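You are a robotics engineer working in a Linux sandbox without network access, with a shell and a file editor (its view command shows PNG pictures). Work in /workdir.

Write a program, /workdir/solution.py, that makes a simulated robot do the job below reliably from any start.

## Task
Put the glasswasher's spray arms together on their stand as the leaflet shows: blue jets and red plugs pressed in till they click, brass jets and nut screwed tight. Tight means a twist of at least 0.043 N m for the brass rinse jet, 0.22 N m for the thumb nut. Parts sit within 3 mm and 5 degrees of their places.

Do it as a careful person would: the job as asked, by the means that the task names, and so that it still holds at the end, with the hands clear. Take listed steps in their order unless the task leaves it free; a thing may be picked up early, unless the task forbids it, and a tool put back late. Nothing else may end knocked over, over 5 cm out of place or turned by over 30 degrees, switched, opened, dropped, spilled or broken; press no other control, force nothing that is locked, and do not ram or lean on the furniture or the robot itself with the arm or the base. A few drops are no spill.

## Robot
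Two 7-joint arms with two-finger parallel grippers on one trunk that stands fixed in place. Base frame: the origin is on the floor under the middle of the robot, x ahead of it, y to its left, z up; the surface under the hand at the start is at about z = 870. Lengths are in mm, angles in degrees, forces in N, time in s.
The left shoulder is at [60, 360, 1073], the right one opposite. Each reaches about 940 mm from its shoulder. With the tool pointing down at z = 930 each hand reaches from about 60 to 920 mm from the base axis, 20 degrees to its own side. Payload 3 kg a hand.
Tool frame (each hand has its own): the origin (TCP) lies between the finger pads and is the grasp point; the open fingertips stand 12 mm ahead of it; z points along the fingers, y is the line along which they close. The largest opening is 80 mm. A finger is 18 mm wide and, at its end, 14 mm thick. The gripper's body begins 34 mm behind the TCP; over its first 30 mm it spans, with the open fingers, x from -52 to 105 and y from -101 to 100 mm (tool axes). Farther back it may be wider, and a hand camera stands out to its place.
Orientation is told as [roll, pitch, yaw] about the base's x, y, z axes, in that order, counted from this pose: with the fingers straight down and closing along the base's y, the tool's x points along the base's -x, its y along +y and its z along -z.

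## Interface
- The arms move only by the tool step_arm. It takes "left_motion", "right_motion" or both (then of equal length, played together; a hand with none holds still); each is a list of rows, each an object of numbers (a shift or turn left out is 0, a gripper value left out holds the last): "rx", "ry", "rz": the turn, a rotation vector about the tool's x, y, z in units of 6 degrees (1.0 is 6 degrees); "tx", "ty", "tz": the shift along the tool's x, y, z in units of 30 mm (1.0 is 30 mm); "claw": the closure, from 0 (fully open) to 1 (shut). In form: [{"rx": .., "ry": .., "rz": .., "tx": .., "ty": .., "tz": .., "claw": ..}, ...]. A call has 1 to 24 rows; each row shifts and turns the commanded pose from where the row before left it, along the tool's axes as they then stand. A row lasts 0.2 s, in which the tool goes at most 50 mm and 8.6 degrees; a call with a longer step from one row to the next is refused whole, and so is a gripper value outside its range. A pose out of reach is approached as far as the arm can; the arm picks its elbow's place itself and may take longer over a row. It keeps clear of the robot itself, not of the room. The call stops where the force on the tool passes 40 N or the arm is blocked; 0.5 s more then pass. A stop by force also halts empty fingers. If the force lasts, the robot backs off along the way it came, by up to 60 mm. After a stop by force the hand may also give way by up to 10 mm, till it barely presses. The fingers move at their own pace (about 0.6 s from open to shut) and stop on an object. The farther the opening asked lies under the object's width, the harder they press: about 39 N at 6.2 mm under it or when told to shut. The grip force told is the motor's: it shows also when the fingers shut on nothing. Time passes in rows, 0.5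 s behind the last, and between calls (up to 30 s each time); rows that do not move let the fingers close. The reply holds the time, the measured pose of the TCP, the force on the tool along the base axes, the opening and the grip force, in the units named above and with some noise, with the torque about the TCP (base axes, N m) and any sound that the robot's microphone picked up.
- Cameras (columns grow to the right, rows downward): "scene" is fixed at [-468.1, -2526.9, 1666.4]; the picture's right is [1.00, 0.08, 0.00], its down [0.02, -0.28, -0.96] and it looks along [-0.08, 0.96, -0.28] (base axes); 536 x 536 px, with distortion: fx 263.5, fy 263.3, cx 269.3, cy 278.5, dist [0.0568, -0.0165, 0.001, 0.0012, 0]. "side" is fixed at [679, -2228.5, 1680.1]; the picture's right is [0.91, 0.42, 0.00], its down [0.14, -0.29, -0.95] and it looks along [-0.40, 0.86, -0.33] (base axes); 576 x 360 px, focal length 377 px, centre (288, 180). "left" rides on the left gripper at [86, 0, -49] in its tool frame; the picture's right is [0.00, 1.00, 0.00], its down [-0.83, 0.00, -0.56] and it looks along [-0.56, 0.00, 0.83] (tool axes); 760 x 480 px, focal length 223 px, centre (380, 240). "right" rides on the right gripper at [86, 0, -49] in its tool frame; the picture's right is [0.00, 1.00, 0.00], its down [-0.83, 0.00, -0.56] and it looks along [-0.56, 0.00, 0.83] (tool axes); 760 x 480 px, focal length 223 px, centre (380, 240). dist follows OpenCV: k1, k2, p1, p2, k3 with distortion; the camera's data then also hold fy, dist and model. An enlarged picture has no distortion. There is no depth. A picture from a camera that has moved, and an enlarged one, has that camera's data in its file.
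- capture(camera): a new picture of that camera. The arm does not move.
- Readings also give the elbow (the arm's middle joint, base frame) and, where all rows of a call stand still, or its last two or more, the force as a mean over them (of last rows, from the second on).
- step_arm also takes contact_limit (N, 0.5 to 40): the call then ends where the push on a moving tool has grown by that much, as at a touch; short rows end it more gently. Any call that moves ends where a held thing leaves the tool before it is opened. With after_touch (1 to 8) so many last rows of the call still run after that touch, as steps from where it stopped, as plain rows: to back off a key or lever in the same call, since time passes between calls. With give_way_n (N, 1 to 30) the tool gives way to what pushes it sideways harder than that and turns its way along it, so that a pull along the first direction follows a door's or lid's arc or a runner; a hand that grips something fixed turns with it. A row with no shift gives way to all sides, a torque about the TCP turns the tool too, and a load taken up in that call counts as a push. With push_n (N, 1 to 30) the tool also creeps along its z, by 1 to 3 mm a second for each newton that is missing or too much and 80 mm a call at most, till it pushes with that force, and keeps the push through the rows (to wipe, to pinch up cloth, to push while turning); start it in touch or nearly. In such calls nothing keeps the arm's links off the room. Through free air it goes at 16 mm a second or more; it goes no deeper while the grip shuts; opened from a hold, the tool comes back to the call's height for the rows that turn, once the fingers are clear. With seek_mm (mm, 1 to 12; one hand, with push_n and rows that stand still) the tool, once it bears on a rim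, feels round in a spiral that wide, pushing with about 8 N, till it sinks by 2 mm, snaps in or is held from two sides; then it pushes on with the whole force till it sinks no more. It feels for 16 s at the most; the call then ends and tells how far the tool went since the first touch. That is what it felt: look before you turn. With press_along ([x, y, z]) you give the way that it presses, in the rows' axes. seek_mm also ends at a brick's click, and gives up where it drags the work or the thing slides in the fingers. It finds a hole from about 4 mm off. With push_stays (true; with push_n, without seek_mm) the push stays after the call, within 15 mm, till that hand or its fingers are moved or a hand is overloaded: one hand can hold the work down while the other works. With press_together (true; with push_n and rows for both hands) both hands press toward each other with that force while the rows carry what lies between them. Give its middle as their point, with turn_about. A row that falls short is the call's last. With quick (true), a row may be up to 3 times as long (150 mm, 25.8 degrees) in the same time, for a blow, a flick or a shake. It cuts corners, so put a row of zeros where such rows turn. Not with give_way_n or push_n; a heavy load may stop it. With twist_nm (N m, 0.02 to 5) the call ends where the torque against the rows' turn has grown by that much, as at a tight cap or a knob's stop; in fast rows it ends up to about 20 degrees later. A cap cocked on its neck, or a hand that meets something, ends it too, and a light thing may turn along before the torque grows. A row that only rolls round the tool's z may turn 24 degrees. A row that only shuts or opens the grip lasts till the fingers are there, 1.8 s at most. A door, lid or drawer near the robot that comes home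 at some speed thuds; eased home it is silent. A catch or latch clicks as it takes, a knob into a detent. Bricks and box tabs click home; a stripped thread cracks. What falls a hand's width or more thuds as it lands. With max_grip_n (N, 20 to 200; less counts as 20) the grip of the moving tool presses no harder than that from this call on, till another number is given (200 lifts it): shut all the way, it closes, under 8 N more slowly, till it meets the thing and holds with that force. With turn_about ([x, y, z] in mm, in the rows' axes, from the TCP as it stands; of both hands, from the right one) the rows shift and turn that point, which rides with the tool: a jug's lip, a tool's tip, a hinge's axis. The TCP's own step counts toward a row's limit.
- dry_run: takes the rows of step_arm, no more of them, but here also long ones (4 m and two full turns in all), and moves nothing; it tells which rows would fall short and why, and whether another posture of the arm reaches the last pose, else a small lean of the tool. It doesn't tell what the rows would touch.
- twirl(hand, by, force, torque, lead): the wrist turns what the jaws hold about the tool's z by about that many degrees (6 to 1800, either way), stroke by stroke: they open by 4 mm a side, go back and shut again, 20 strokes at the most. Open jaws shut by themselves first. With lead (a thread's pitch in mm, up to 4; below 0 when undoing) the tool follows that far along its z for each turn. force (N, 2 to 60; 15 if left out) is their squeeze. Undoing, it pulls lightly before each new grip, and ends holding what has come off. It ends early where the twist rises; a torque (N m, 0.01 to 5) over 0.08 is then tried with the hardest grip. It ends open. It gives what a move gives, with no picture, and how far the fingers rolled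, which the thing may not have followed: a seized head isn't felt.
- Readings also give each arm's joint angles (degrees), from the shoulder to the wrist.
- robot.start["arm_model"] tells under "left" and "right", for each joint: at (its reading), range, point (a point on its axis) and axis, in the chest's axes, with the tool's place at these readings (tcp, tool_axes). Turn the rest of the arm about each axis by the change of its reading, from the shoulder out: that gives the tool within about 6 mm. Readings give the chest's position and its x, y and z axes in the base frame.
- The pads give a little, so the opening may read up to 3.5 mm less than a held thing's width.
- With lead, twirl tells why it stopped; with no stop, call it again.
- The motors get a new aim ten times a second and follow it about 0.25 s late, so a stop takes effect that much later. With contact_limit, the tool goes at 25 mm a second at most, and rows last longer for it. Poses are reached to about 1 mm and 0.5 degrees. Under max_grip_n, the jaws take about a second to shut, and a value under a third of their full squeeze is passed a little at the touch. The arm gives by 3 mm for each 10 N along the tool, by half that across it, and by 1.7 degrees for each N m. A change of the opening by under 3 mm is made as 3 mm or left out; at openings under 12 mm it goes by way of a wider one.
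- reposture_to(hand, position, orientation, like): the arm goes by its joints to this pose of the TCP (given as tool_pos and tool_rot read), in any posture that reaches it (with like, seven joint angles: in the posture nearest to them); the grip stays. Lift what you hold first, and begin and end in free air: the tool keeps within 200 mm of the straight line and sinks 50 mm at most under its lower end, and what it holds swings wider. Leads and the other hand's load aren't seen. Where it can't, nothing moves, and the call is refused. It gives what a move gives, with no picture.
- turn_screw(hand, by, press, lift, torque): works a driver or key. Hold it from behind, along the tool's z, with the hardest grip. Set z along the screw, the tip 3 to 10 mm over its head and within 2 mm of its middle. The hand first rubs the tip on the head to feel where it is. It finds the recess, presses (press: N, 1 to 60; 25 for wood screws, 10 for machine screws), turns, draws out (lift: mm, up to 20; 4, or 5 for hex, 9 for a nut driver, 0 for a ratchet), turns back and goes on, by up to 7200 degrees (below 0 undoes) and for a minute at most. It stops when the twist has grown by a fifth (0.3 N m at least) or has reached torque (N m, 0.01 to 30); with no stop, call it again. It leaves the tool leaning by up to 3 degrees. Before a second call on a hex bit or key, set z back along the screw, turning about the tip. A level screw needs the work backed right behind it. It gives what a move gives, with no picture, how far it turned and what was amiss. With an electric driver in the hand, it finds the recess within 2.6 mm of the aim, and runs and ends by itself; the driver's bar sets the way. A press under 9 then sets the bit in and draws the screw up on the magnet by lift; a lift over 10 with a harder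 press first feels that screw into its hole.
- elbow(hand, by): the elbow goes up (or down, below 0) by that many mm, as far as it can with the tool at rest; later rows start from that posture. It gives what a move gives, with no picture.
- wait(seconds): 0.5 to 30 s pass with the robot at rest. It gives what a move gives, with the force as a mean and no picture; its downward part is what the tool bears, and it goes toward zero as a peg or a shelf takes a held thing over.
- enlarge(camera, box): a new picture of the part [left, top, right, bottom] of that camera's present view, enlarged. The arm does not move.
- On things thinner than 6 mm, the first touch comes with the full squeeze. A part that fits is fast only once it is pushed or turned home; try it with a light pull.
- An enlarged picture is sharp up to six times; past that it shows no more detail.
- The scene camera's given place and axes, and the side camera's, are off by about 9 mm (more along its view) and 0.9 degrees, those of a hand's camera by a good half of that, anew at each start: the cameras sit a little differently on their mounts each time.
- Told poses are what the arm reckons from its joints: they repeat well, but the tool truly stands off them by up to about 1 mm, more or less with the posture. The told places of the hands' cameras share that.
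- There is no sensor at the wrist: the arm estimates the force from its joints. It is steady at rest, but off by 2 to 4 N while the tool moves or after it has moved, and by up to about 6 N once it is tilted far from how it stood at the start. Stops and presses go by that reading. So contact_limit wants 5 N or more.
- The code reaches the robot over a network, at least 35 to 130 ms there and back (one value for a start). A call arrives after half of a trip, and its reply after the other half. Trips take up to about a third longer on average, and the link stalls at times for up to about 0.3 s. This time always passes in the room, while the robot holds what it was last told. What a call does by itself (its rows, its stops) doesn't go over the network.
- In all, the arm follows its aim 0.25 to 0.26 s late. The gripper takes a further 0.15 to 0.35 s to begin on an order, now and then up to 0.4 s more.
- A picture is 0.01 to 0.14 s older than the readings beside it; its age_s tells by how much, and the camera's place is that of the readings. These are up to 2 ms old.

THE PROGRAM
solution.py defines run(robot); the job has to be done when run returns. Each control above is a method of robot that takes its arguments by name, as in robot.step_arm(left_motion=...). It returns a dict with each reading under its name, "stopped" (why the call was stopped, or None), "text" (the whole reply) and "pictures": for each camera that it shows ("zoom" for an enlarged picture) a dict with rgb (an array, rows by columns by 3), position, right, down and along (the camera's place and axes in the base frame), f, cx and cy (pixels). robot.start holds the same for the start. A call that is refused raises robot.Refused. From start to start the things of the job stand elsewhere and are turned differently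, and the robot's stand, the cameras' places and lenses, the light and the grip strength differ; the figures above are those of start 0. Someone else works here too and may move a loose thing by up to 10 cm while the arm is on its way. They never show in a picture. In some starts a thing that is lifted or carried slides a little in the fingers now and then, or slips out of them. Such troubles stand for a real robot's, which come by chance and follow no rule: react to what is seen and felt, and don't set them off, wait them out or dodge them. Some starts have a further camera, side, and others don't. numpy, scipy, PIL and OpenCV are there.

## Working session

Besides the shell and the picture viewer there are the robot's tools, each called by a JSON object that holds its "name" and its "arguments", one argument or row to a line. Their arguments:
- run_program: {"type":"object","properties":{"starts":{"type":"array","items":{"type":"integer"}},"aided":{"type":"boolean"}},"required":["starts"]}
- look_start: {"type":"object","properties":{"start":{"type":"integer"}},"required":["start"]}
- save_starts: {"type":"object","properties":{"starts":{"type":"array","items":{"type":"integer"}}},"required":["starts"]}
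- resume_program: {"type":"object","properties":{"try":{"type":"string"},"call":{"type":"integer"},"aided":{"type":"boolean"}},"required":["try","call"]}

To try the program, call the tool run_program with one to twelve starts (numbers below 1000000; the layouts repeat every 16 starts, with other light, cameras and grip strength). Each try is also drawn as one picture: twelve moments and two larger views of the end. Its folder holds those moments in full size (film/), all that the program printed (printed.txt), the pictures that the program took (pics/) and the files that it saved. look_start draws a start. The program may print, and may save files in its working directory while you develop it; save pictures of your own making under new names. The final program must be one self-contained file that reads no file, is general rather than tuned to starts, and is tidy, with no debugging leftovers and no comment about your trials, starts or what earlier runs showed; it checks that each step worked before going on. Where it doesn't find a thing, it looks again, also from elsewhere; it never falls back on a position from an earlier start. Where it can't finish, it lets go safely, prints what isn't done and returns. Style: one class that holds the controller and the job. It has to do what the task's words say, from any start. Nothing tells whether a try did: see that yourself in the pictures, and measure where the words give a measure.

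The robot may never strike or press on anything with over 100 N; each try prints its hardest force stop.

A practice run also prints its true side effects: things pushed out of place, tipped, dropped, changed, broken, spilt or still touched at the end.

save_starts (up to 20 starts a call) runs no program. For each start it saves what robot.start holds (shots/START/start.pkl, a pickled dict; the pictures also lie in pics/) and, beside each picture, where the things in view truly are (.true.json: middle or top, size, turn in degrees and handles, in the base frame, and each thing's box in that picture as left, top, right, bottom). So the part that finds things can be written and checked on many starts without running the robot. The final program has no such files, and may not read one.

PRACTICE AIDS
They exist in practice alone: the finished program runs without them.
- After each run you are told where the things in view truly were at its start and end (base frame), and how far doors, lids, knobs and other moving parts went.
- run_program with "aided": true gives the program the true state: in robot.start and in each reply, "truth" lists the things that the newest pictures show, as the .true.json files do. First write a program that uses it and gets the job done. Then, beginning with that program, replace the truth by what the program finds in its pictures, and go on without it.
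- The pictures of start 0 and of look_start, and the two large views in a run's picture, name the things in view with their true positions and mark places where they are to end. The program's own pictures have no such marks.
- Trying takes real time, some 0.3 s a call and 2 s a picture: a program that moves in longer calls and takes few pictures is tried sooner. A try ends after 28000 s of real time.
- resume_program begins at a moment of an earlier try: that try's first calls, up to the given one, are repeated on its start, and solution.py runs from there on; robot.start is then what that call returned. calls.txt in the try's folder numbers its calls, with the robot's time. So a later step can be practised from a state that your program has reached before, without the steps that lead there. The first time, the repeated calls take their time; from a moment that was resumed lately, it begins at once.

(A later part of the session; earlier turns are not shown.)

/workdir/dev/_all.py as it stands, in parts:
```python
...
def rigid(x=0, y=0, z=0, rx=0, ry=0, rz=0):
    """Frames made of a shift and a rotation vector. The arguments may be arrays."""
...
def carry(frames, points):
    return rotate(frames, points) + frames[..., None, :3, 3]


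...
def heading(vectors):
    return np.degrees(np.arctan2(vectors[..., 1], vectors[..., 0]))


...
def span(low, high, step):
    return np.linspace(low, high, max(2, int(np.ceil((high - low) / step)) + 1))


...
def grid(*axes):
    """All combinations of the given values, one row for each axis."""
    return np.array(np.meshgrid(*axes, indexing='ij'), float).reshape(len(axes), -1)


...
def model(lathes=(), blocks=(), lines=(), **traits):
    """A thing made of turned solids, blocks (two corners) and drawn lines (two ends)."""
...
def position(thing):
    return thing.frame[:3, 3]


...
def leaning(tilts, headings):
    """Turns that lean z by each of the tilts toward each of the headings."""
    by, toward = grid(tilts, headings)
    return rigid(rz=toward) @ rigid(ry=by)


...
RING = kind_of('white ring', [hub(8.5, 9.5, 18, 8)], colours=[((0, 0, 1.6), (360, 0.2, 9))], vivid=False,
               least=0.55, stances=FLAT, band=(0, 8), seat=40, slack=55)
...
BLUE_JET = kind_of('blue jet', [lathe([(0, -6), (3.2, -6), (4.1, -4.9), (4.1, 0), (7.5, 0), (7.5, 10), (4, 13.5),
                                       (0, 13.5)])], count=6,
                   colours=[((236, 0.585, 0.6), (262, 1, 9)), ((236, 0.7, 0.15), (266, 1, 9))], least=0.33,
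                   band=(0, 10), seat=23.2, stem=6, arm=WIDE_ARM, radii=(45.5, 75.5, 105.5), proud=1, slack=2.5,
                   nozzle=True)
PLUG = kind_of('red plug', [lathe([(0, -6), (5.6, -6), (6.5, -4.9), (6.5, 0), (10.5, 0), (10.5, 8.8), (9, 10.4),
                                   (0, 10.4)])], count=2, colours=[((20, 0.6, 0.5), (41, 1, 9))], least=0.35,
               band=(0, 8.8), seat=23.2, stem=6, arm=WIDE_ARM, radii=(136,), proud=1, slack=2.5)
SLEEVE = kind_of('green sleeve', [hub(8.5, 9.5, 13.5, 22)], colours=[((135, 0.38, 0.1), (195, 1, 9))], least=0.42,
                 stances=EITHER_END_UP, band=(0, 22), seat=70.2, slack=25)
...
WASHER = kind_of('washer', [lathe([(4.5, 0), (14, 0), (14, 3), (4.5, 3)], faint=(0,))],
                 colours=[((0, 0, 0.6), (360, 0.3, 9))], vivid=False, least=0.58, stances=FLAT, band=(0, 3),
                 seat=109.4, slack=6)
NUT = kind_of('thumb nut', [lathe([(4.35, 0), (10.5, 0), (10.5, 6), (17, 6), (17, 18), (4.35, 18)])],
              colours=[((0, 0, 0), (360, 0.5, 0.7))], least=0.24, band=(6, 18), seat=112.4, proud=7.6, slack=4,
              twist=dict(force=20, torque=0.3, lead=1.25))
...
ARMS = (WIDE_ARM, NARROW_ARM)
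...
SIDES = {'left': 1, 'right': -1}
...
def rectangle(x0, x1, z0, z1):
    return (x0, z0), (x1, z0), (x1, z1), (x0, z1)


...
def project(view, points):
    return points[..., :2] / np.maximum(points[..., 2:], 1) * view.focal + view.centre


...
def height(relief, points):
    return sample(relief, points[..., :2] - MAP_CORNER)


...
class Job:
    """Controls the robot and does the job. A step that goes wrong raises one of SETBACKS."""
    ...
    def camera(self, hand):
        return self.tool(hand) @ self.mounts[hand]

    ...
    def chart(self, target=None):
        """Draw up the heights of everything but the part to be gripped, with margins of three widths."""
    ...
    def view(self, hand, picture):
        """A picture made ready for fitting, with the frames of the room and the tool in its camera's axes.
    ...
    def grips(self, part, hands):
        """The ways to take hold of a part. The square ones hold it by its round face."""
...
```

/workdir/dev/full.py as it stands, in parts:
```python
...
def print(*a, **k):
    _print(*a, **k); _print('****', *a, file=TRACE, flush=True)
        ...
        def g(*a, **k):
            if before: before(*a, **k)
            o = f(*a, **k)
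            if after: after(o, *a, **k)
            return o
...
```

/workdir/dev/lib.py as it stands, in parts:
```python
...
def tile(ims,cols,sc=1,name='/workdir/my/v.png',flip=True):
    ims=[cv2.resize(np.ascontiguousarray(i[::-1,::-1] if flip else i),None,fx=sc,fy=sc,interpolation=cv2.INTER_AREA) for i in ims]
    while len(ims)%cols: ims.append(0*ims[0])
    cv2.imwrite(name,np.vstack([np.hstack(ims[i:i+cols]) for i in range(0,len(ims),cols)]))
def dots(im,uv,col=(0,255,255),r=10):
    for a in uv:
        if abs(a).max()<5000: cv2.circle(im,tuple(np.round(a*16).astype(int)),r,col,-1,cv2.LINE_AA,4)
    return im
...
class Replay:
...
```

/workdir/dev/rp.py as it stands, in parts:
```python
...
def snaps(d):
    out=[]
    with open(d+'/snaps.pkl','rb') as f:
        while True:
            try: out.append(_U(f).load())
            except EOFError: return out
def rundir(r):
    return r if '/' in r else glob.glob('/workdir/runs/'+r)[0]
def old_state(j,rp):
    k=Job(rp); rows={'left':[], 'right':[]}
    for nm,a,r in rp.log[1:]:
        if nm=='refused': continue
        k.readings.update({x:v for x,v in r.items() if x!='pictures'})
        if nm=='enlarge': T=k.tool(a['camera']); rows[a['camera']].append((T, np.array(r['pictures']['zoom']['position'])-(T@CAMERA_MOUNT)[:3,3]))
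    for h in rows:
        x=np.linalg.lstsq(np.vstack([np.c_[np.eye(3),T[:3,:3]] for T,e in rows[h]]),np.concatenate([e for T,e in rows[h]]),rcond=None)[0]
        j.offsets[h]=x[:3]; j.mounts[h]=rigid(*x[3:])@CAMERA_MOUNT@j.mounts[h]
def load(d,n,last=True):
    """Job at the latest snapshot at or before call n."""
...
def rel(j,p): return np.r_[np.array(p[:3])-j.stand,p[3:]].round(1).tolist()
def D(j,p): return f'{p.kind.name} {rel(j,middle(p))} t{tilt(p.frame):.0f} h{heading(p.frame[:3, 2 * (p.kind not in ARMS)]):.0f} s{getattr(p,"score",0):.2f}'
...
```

{"name": "resume_program", "arguments": {
  "try": "033_start52",
  "call": 330
}}

```text
start 52: the program ran to its end; ended at 738 s after 53 calls; force stops 0; side effects: none; picture: runs/034_start52/film.png
truly, at the start (base frame, mm): thrust ring middle [710.0, -150.0, 891.0], turned -90.0 degrees; wide wash arm middle [840.0, 155.0, 889.0], turned -90.0 degrees; spacer sleeve middle [710.0, -215.0, 889.0], turned -90.0 degrees; narrow rinse arm middle [840.0, -205.0, 887.0], turned -90.0 degrees; spindle washer middle [710.0, -275.0, 888.0], turned -90.0 degrees; push-in jet middle [621.0, 166.0, 885.0], turned 105.0 degrees; push-in jet middle [650.0, 188.0, 886.0], turned 157.0 degrees; push-in jet middle [724.0, 68.0, 885.0], turned -111.0 degrees; push-in jet middle [685.0, 174.0, 885.0], turned 143.0 degrees; push-in jet middle [714.0, 332.0, 885.0], turned 137.0 degrees; push-in jet middle [791.0, 69.0, 885.0], turned 139.0 degrees; flush plug middle [715.0, 275.0, 889.0], turned -90.0 degrees; flush plug middle [770.0, 275.0, 889.0], turned -90.0 degrees; brass rinse jet middle [781.0, -160.0, 886.0], turned 24.0 degrees; brass rinse jet middle [908.0, -188.0, 877.0], turned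 -13.0 degrees; brass rinse jet middle [665.0, -254.0, 885.0], turned 0.0 degrees
truly, at the end (base frame, mm): thrust ring middle [705.0, -24.0, 922.0], turned -77.0 degrees; wide wash arm middle [705.0, -24.0, 937.0], turned -90.0 degrees; spacer sleeve middle [710.0, -215.0, 889.0], turned -90.0 degrees; narrow rinse arm middle [840.0, -205.0, 887.0], turned -90.0 degrees; spindle washer middle [710.0, -275.0, 888.0], turned -90.0 degrees; push-in jet middle [705.0, 82.0, 953.0], turned 133.0 degrees; push-in jet middle [705.0, 52.0, 953.0], turned 158.0 degrees; push-in jet middle [705.0, 22.0, 953.0], turned 26.0 degrees; push-in jet middle [705.0, -70.0, 953.0], turned 169.0 degrees; push-in jet middle [705.0, -130.0, 953.0], turned -132.0 degrees; push-in jet middle [705.0, -100.0, 953.0], turned -171.0 degrees; flush plug middle [715.0, 275.0, 889.0], turned -90.0 degrees; flush plug middle [770.0, 275.0, 889.0], turned -90.0 degrees; brass rinse jet middle [781.0, -160.0, 886.0], turned 24.0 degrees; brass rinse jet middle [533.0, -163.0, 878.0], turned 22.0 degrees; brass rinse jet middle [665.0, -254.0, 885.0], turned 0.0 degrees
The spray arms are assembled.
time 737.7 real 613 calls 53
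```

```bash
cd /workdir; cat runs/034_start52/trace.txt
```

```text
[5 656s]   seen blue jet [10.0, 358.6, 7.6] t90 h47 s0.62
[5 656s] PICK blue jet [10.0, 358.6, 7.6] t90 h47 s0.62 left [9.2, 357.7, 15.5, 0.0, 47.3] o25 c15
[9 669s]   seen blue jet [9.9, 358.5, 7.5] t90 h47 s0.85
[11 676s]   lower 1.1 [0.6, -0.6] [1.4, 1.4, -0.2] 
[13 678s]   got [9.2, 356.8, 41.4, -0.3, 46.9] w15.0 True
[13 678s] DOWN
[14 678s]   held [3.8, -0.0, 9.2] p-90.0 y0.0 -> [4.6, -0.1, 7.7] p-91.3 y1.5 s0.67
[18 686s]   lower 0.4 [0.0, 0.4] [0.6, 1.2, -0.2] 
[20 688s] PICK blue jet [-160.7, 2.6, -0.5] t90 h31 s0.85 right [-154.1, 6.7, 7.7, 40.0, 31.5] o25 c15
[26 700s]   seen blue jet [-160.0, 1.8, -0.5] t90 h32 s0.82
[28 706s]   lower 0.1 [-0.1, 0.8] [-0.1, -0.1, 0.1] 
[30 708s]   got [-153.5, 6.6, 32.6, 39.9, 31.9] w15.0 True
[30 708s] IN -105.5 [-5.0, -113.3, 87.7, -50.1, 60.0] lack2.3
[33 712s]   seat [-0.6, -106.1, 71.6] t0.0 h89.6 s0.63
[35 714s]   held [4.7, -0.0, 14.8] p-50.1 y0.0 -> [5.5, -0.0, 13.8] p-50.1 y-0.3 s0.59
[37 717s]   lower -0.5 [0.2, 0.2] [-0.3, -2.9, -0.5] 
[43 724s]   seat [-0.8, -106.3, 72.2] t0.3 h89.6 s0.65
[43 724s]   gap 0.81 t0.4 s0.75
[47 731s]   press right True
[51 733s]   seat [-0.1, -106.1, 72.0] t0.3 h90.1 s0.68
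[51 733s]   gap -0.33 t1.9 s0.76
**** The spray arms are assembled.
**** time 737.7 real 613 calls 53
```

```bash
cd /workdir; export OMP_NUM_THREADS=1; cat > dev/u49.py <<'EOF'
exec(open('/workdir/dev/rp.py').read())
run=sys.argv[1]; j=load(run,int(sys.argv[2])); rng=np.random.default_rng(int(sys.argv[3])); kind={'b':BLUE_JET,'p':PLUG,'w':WASHER,'n':NUT,'s':SLEEVE,'r':RING}[sys.argv[4]]
print(j.stand,[p.kind.name for p in j.parts if p.fitted])
base=list(j.parts); out=[]; t0=time.time()
while time.time()-t0<float(sys.argv[5]):
    j.parts=list(base); j.chart()
    while True:
        xy=j.stand[:2]+[rng.uniform(-120,235),rng.uniform(-410,410)]
        st=leaning([90*(kind in (BLUE_JET,PLUG))],[rng.uniform(0,360)])[0]
        p=Record(kind=kind,model=kind,frame=rigid(*xy,0)@st@rigid(z=-np.mean(kind.band)),fitted=False,stagings=0,score=1)
        pts=carry(p.frame,kind.surface); g=height(j.map.ground,np.r_[xy,0]); p.frame[2,3]+=g-pts[:,2].min(); pts=carry(p.frame,kind.surface)
        h=height(j.map.close,pts); top=height(j.map.tops,pts)
        if g<j.stand[2]+5 and ((pts[:,2]-h>-0.6)|(top>j.stand[2]+50)&(pts[:,2]-height(j.map.ground,pts)>-0.6)).all(): break
    j.parts=base+[p]
    G=j.grips(p,SIDES); c=min((g.cost for g in G),default=np.inf)
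    out.append((*(xy-j.stand[:2]),c))
    if c==np.inf: print('no grip',D(j,p),flush=True)
print(len(out),sum(o[2]==np.inf for o in out))
EOF
(python dev/u49.py 033_start49 60 1 b 400 > /tmp/mc1.txt 2>&1 &) ; python dev/u49.py 033_start55 60 2 b 400 > /tmp/mc2.txt 2>&1; sleep 5; cat /tmp/mc1.txt /tmp/mc2.txt
```

```text
[655.14 -74.93 877.91] ['white ring']
no grip blue jet [222.1, -286.6, -0.5] t90 h174 s1.00
no grip blue jet [173.3, -359.3, 7.5] t90 h33 s1.00
no grip blue jet [157.4, -312.4, 7.5] t90 h78 s1.00
no grip blue jet [173.6, 371.6, -0.5] t90 h-63 s1.00
no grip blue jet [160.7, 374.1, -0.5] t90 h-27 s1.00
no grip blue jet [161.3, -392.4, -0.5] t90 h14 s1.00
no grip blue jet [152.8, -341.5, 7.5] t90 h-128 s1.00
no grip blue jet [153.8, -312.8, 7.5] t90 h-158 s1.00
no grip blue jet [166.4, -341.1, 7.5] t90 h132 s1.00
no grip blue jet [161.9, 159.7, 7.5] t90 h64 s1.00
no grip blue jet [158.8, -376.1, -0.5] t90 h-41 s1.00
no grip blue jet [171.2, -375.0, -0.5] t90 h-163 s1.00
no grip blue jet [117.4, -143.4, 7.5] t90 h-43 s1.00
no grip blue jet [167.8, -310.3, 7.5] t90 h-163 s1.00
no grip blue jet [226.4, -290.9, -0.5] t90 h2 s1.00
no grip blue jet [171.2, 385.7, -0.5] t90 h29 s1.00
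no grip blue jet [215.8, -312.2, -0.5] t90 h18 s1.00
no grip blue jet [191.8, -296.6, -0.5] t90 h-37 s1.00
no grip blue jet [193.6, -298.0, -0.5] t90 h123 s1.00
514 19
[ 655.26 -125.21  878.03] ['white ring']
no grip blue jet [173.8, -319.5, 7.5] t90 h21 s1.00
no grip blue jet [170.5, -313.5, 7.5] t90 h-12 s1.00
no grip blue jet [217.9, -284.1, -0.5] t90 h-174 s1.00
no grip blue jet [144.5, -375.4, -0.5] t90 h-108 s1.00
no grip blue jet [159.2, -346.5, 7.5] t90 h-20 s1.00
no grip blue jet [165.5, -310.2, 7.5] t90 h163 s1.00
no grip blue jet [191.3, -301.5, -0.5] t90 h63 s1.00
no grip blue jet [213.3, -149.5, -0.5] t90 h-159 s1.00
no grip blue jet [167.2, -321.0, 7.5] t90 h-165 s1.00
no grip blue jet [234.5, -296.9, -0.5] t90 h90 s1.00
no grip blue jet [214.3, -158.6, -0.5] t90 h142 s1.00
no grip blue jet [187.7, -310.4, -0.5] t90 h79 s1.00
no grip blue jet [168.9, -343.3, 7.5] t90 h26 s1.00
no grip blue jet [168.3, -389.9, -0.5] t90 h110 s1.00
no grip blue jet [206.3, -283.6, -0.5] t90 h75 s1.00
no grip blue jet [229.2, -300.9, -0.5] t90 h-45 s1.00
no grip blue jet [210.0, 90.2, -0.5] t90 h-64 s1.00
no grip blue jet [159.6, -377.8, -0.5] t90 h-45 s1.00
no grip blue jet [234.7, -244.7, -0.5] t90 h127 s1.00
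508 19
```

```bash
cd /workdir; export OMP_NUM_THREADS=1; ls shots | head -30; cat > dev/u50.py <<'EOF'
exec(open('/workdir/dev/rp.py').read())
# rectified views (at table level) of the far right corner from the start pictures
ims=[]
for n in range(48,60):
    d=rundir(f'033_start{n}'); S=snaps(d); rp=Replay(d); j=Job(rp); st=S[2][1]; stand=st['stand']; j.mounts=st['mounts']; j.offsets=st['offsets']
    v=j.view('right',rp.start['pictures']['right'])
    x,y=np.meshgrid(np.linspace(420,60,360),np.linspace(-180,-560,380),indexing='ij')
    P=np.c_[x.ravel(),y.ravel(),np.full(x.size,-8)]+stand
    uv=project(v,carry(v.room,P)).reshape(360,380,2).astype(np.float32)
    im=cv2.remap(rp.start['pictures']['right']['rgb'],uv,None,cv2.INTER_LINEAR)
    cv2.rectangle(im,(325-180,0),(380,420-185),(0,255,255),1); cv2.putText(im,str(n),(5,20),0,0.6,(0,0,255),2)
    ims.append(im)
tile(ims,4,flip=False)
EOF
python dev/u50.py
```

```text
0
1
10
11
12
13
14
15
2
3
4
5
6
7
8
9
```

View /workdir/my/v.png

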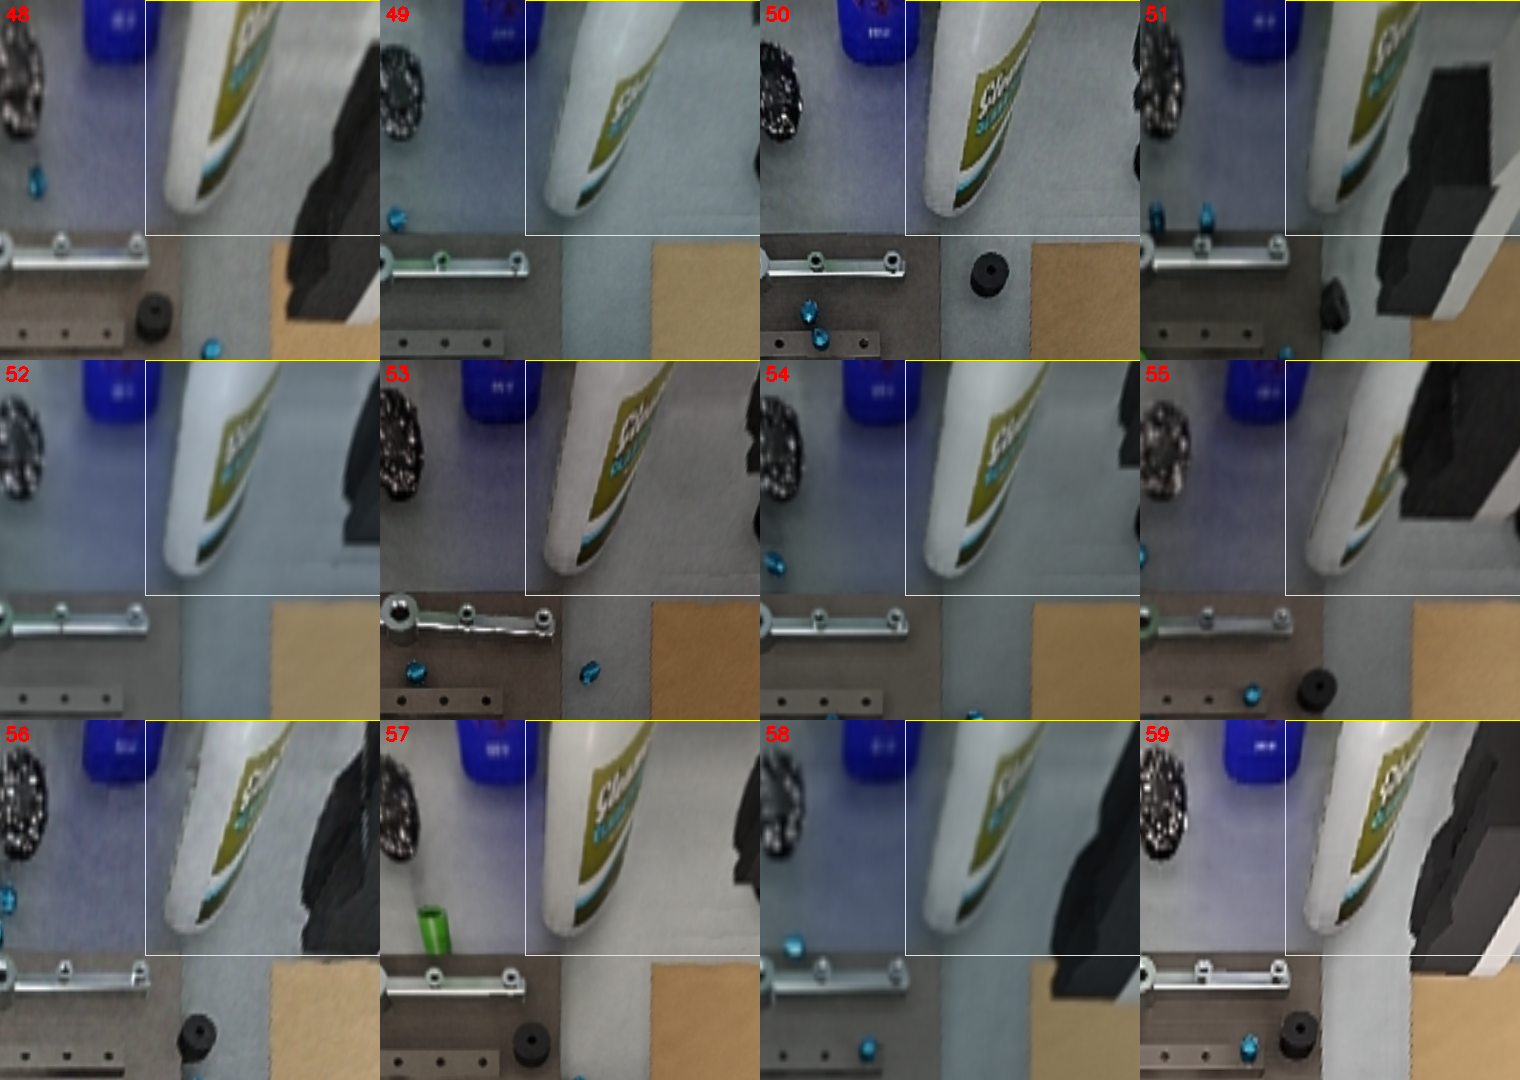

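```bash
cd /workdir; export OMP_NUM_THREADS=1; cat > dev/u51.py <<'EOF'
exec(open('/workdir/dev/rp.py').read())
run=sys.argv[1]; j=load(run,int(sys.argv[2])); kind=BLUE_JET
K0=KEEP_OUT
base=[p for p in j.parts if p.fitted or p.kind in ARMS]; print(j.stand, [ (rel(j,position(j.leaflet))), j.leaflet.model.blocks[0]])
for name,first in (('now',K0[0]),('tight',(200,700,-900,-338,285)),('none',(400,700,-900,-838,285))):
    KEEP_OUT=(first,*K0[1:]); print(name)
    for x in (230,210,192,168,155,140):
        row=''
        for y in range(-240,-430,-20):
            s=''
            for h in (20,110):
                xy=j.stand[:2]+[x,y]; j.parts=list(base); j.chart()
                p=Record(kind=kind,model=kind,frame=rigid(*xy,0)@leaning([90],[h])[0]@rigid(z=-5),fitted=False,stagings=0,score=1)
                pts=carry(p.frame,kind.surface); p.frame[2,3]+=height(j.map.ground,np.r_[xy,0])-pts[:,2].min(); pts=carry(p.frame,kind.surface)
                if (pts[:,2]-height(j.map.close,pts)).min()<-0.6 or x>200 and y<-335: s+=' '; continue
                j.parts=base+[p]; s+='o' if j.grips(p,['right']) else 'X'
            row+=s+' '
        print(x,row,flush=True)
EOF
(python dev/u51.py 033_start52 60 > /tmp/mc1.txt 2>&1 &) ; python dev/u51.py 033_start55 60 > /tmp/mc2.txt 2>&1; sleep 8; cat /tmp/mc1.txt /tmp/mc2.txt
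```

```text
[705.13 -25.2  878.11] [[206.0, 0.0, -8.0], array([[   0.  , -116.  ,    0.  ],
       [   3.  ,  420.  ,  312.66]])]
now
230 oo oo XX XX                   
210 oo oo XX XX                   
192 oo oo oo XX                   
168 oo oo oo oo XX XX    XX XX XX 
155  o  o  o  o  X oo    XX oX oX 
140                oo    XX oo oo 
tight
230 oo oo oo XX XX                
210 oo oo oo XX XX                
192 oo oo oo oo XX                
168 oo oo oo oo oo oo    XX oo oo 
155  o  o  o  o  o oo    XX oo oo 
140                oo    oo oo oo 
none
230 oo oo oo oo oo                
210 oo oo oo oo oo                
192 oo oo oo oo oo oo oo oo oo oo 
168 oo oo oo oo oo oo    oo oo oo 
155  o  o  o  o  o oo    oo oo oo 
140                oo    oo oo oo 
[ 655.26 -125.21  878.03] [[222.0, 0.0, -8.0], array([[   0.  , -109.5 ,    0.  ],
       [   3.  ,  420.  ,  312.66]])]
now
230 oo oo XX XX                   
210 oo oo XX XX                   
192 oo oo oo XX                   
168 oo oo oo oo XX XX    XX XX XX 
155  o  o  o  o  X oo    XX oX oX 
140                oo    XX oo oo 
tight
230 oo oo oo XX XX                
210 oo oo oo oX XX                
192 oo oo oo oo XX                
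168 oo oo oo oo oo oo    XX oo oo 
155  o  o  o  o  o oo    XX oo oo 
140                oo    oo oo oo 
none
230 oo oo oo oo oo                
210 oo oo oo oo oo                
192 oo oo oo oo oo oo oo oo oo oo 
168 oo oo oo oo oo oo    oo oo oo 
155  o  o  o  o  o oo    oo oo oo 
140                oo    oo oo oo 
```

```bash
cd /workdir; export OMP_NUM_THREADS=1; cat > dev/u52.py <<'EOF'
exec(open('/workdir/dev/rp.py').read())
# views that show the bottle, with the box edges drawn in
ims=[]; cams=[]
for n in (49,50,51,53,54,55,56,58):
    d=rundir(f'033_start{n}'); j=load(d,60); log=j.robot.log
    j.parts=[]
    for k in range(1,len(log)):
        nm,a,r=log[k]
        if nm=='refused': continue
        j.readings.update({x:v for x,v in r.items() if x!='pictures'})
        for c,p in (r.get('pictures') or {}).items():
            hand=a['camera'] if c=='zoom' else c
            if hand not in SIDES: continue
            cam=j.camera(hand); lens=Record(focal=p['f'],centre=np.array([p['cx'],p['cy']])-0.5)
            P=carry(inv(cam),j.stand+np.array([[215,-360,0],[215,-360,180.]])); uv=project(lens,P)
            if (P[:,2]>30).all() and ((uv>0)&(uv<[760,480])).all(): cams.append((n,k,c,(cam[:3,3]-j.stand).round(),cam,lens,p['rgb'],j.stand))
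print(len(cams))
az=np.array([heading(np.array([215,-360])-c[3][:2]) for c in cams]); print(np.sort(az).round()[::max(1,len(az)//30)])
pick=[cams[abs(az-a).argmin()] for a in (-100,-75,-50,-20,0,30)]
for n,k,c,at_,cam,lens,rgb,stand in pick:
    im=cv2.imdecode(rgb,1)[:,:,::-1].copy(); print(n,k,c,at_)
    for (x,y),col in (((200,-338),(0,255,255)),((260,-338),(0,255,0)),((200,-400),(255,0,255))):
        dots(im,project(lens,carry(inv(cam),stand+grid([x],[y],span(-8,285,10)).T)),col,24)
    ims.append(im)
tile(ims,2,flip=False)
EOF
python dev/u52.py
```

```text
12
[-62. -60. -59. -59. -28. -28. -28. -28. -27. -27. -27. -27.]
53 134 zoom [-31. 100. 178.]
53 134 zoom [-31. 100. 178.]
56 136 zoom [-54.  84. 172.]
51 22 zoom [-125. -186.  299.]
51 22 zoom [-125. -186.  299.]
51 22 zoom [-125. -186.  299.]
```

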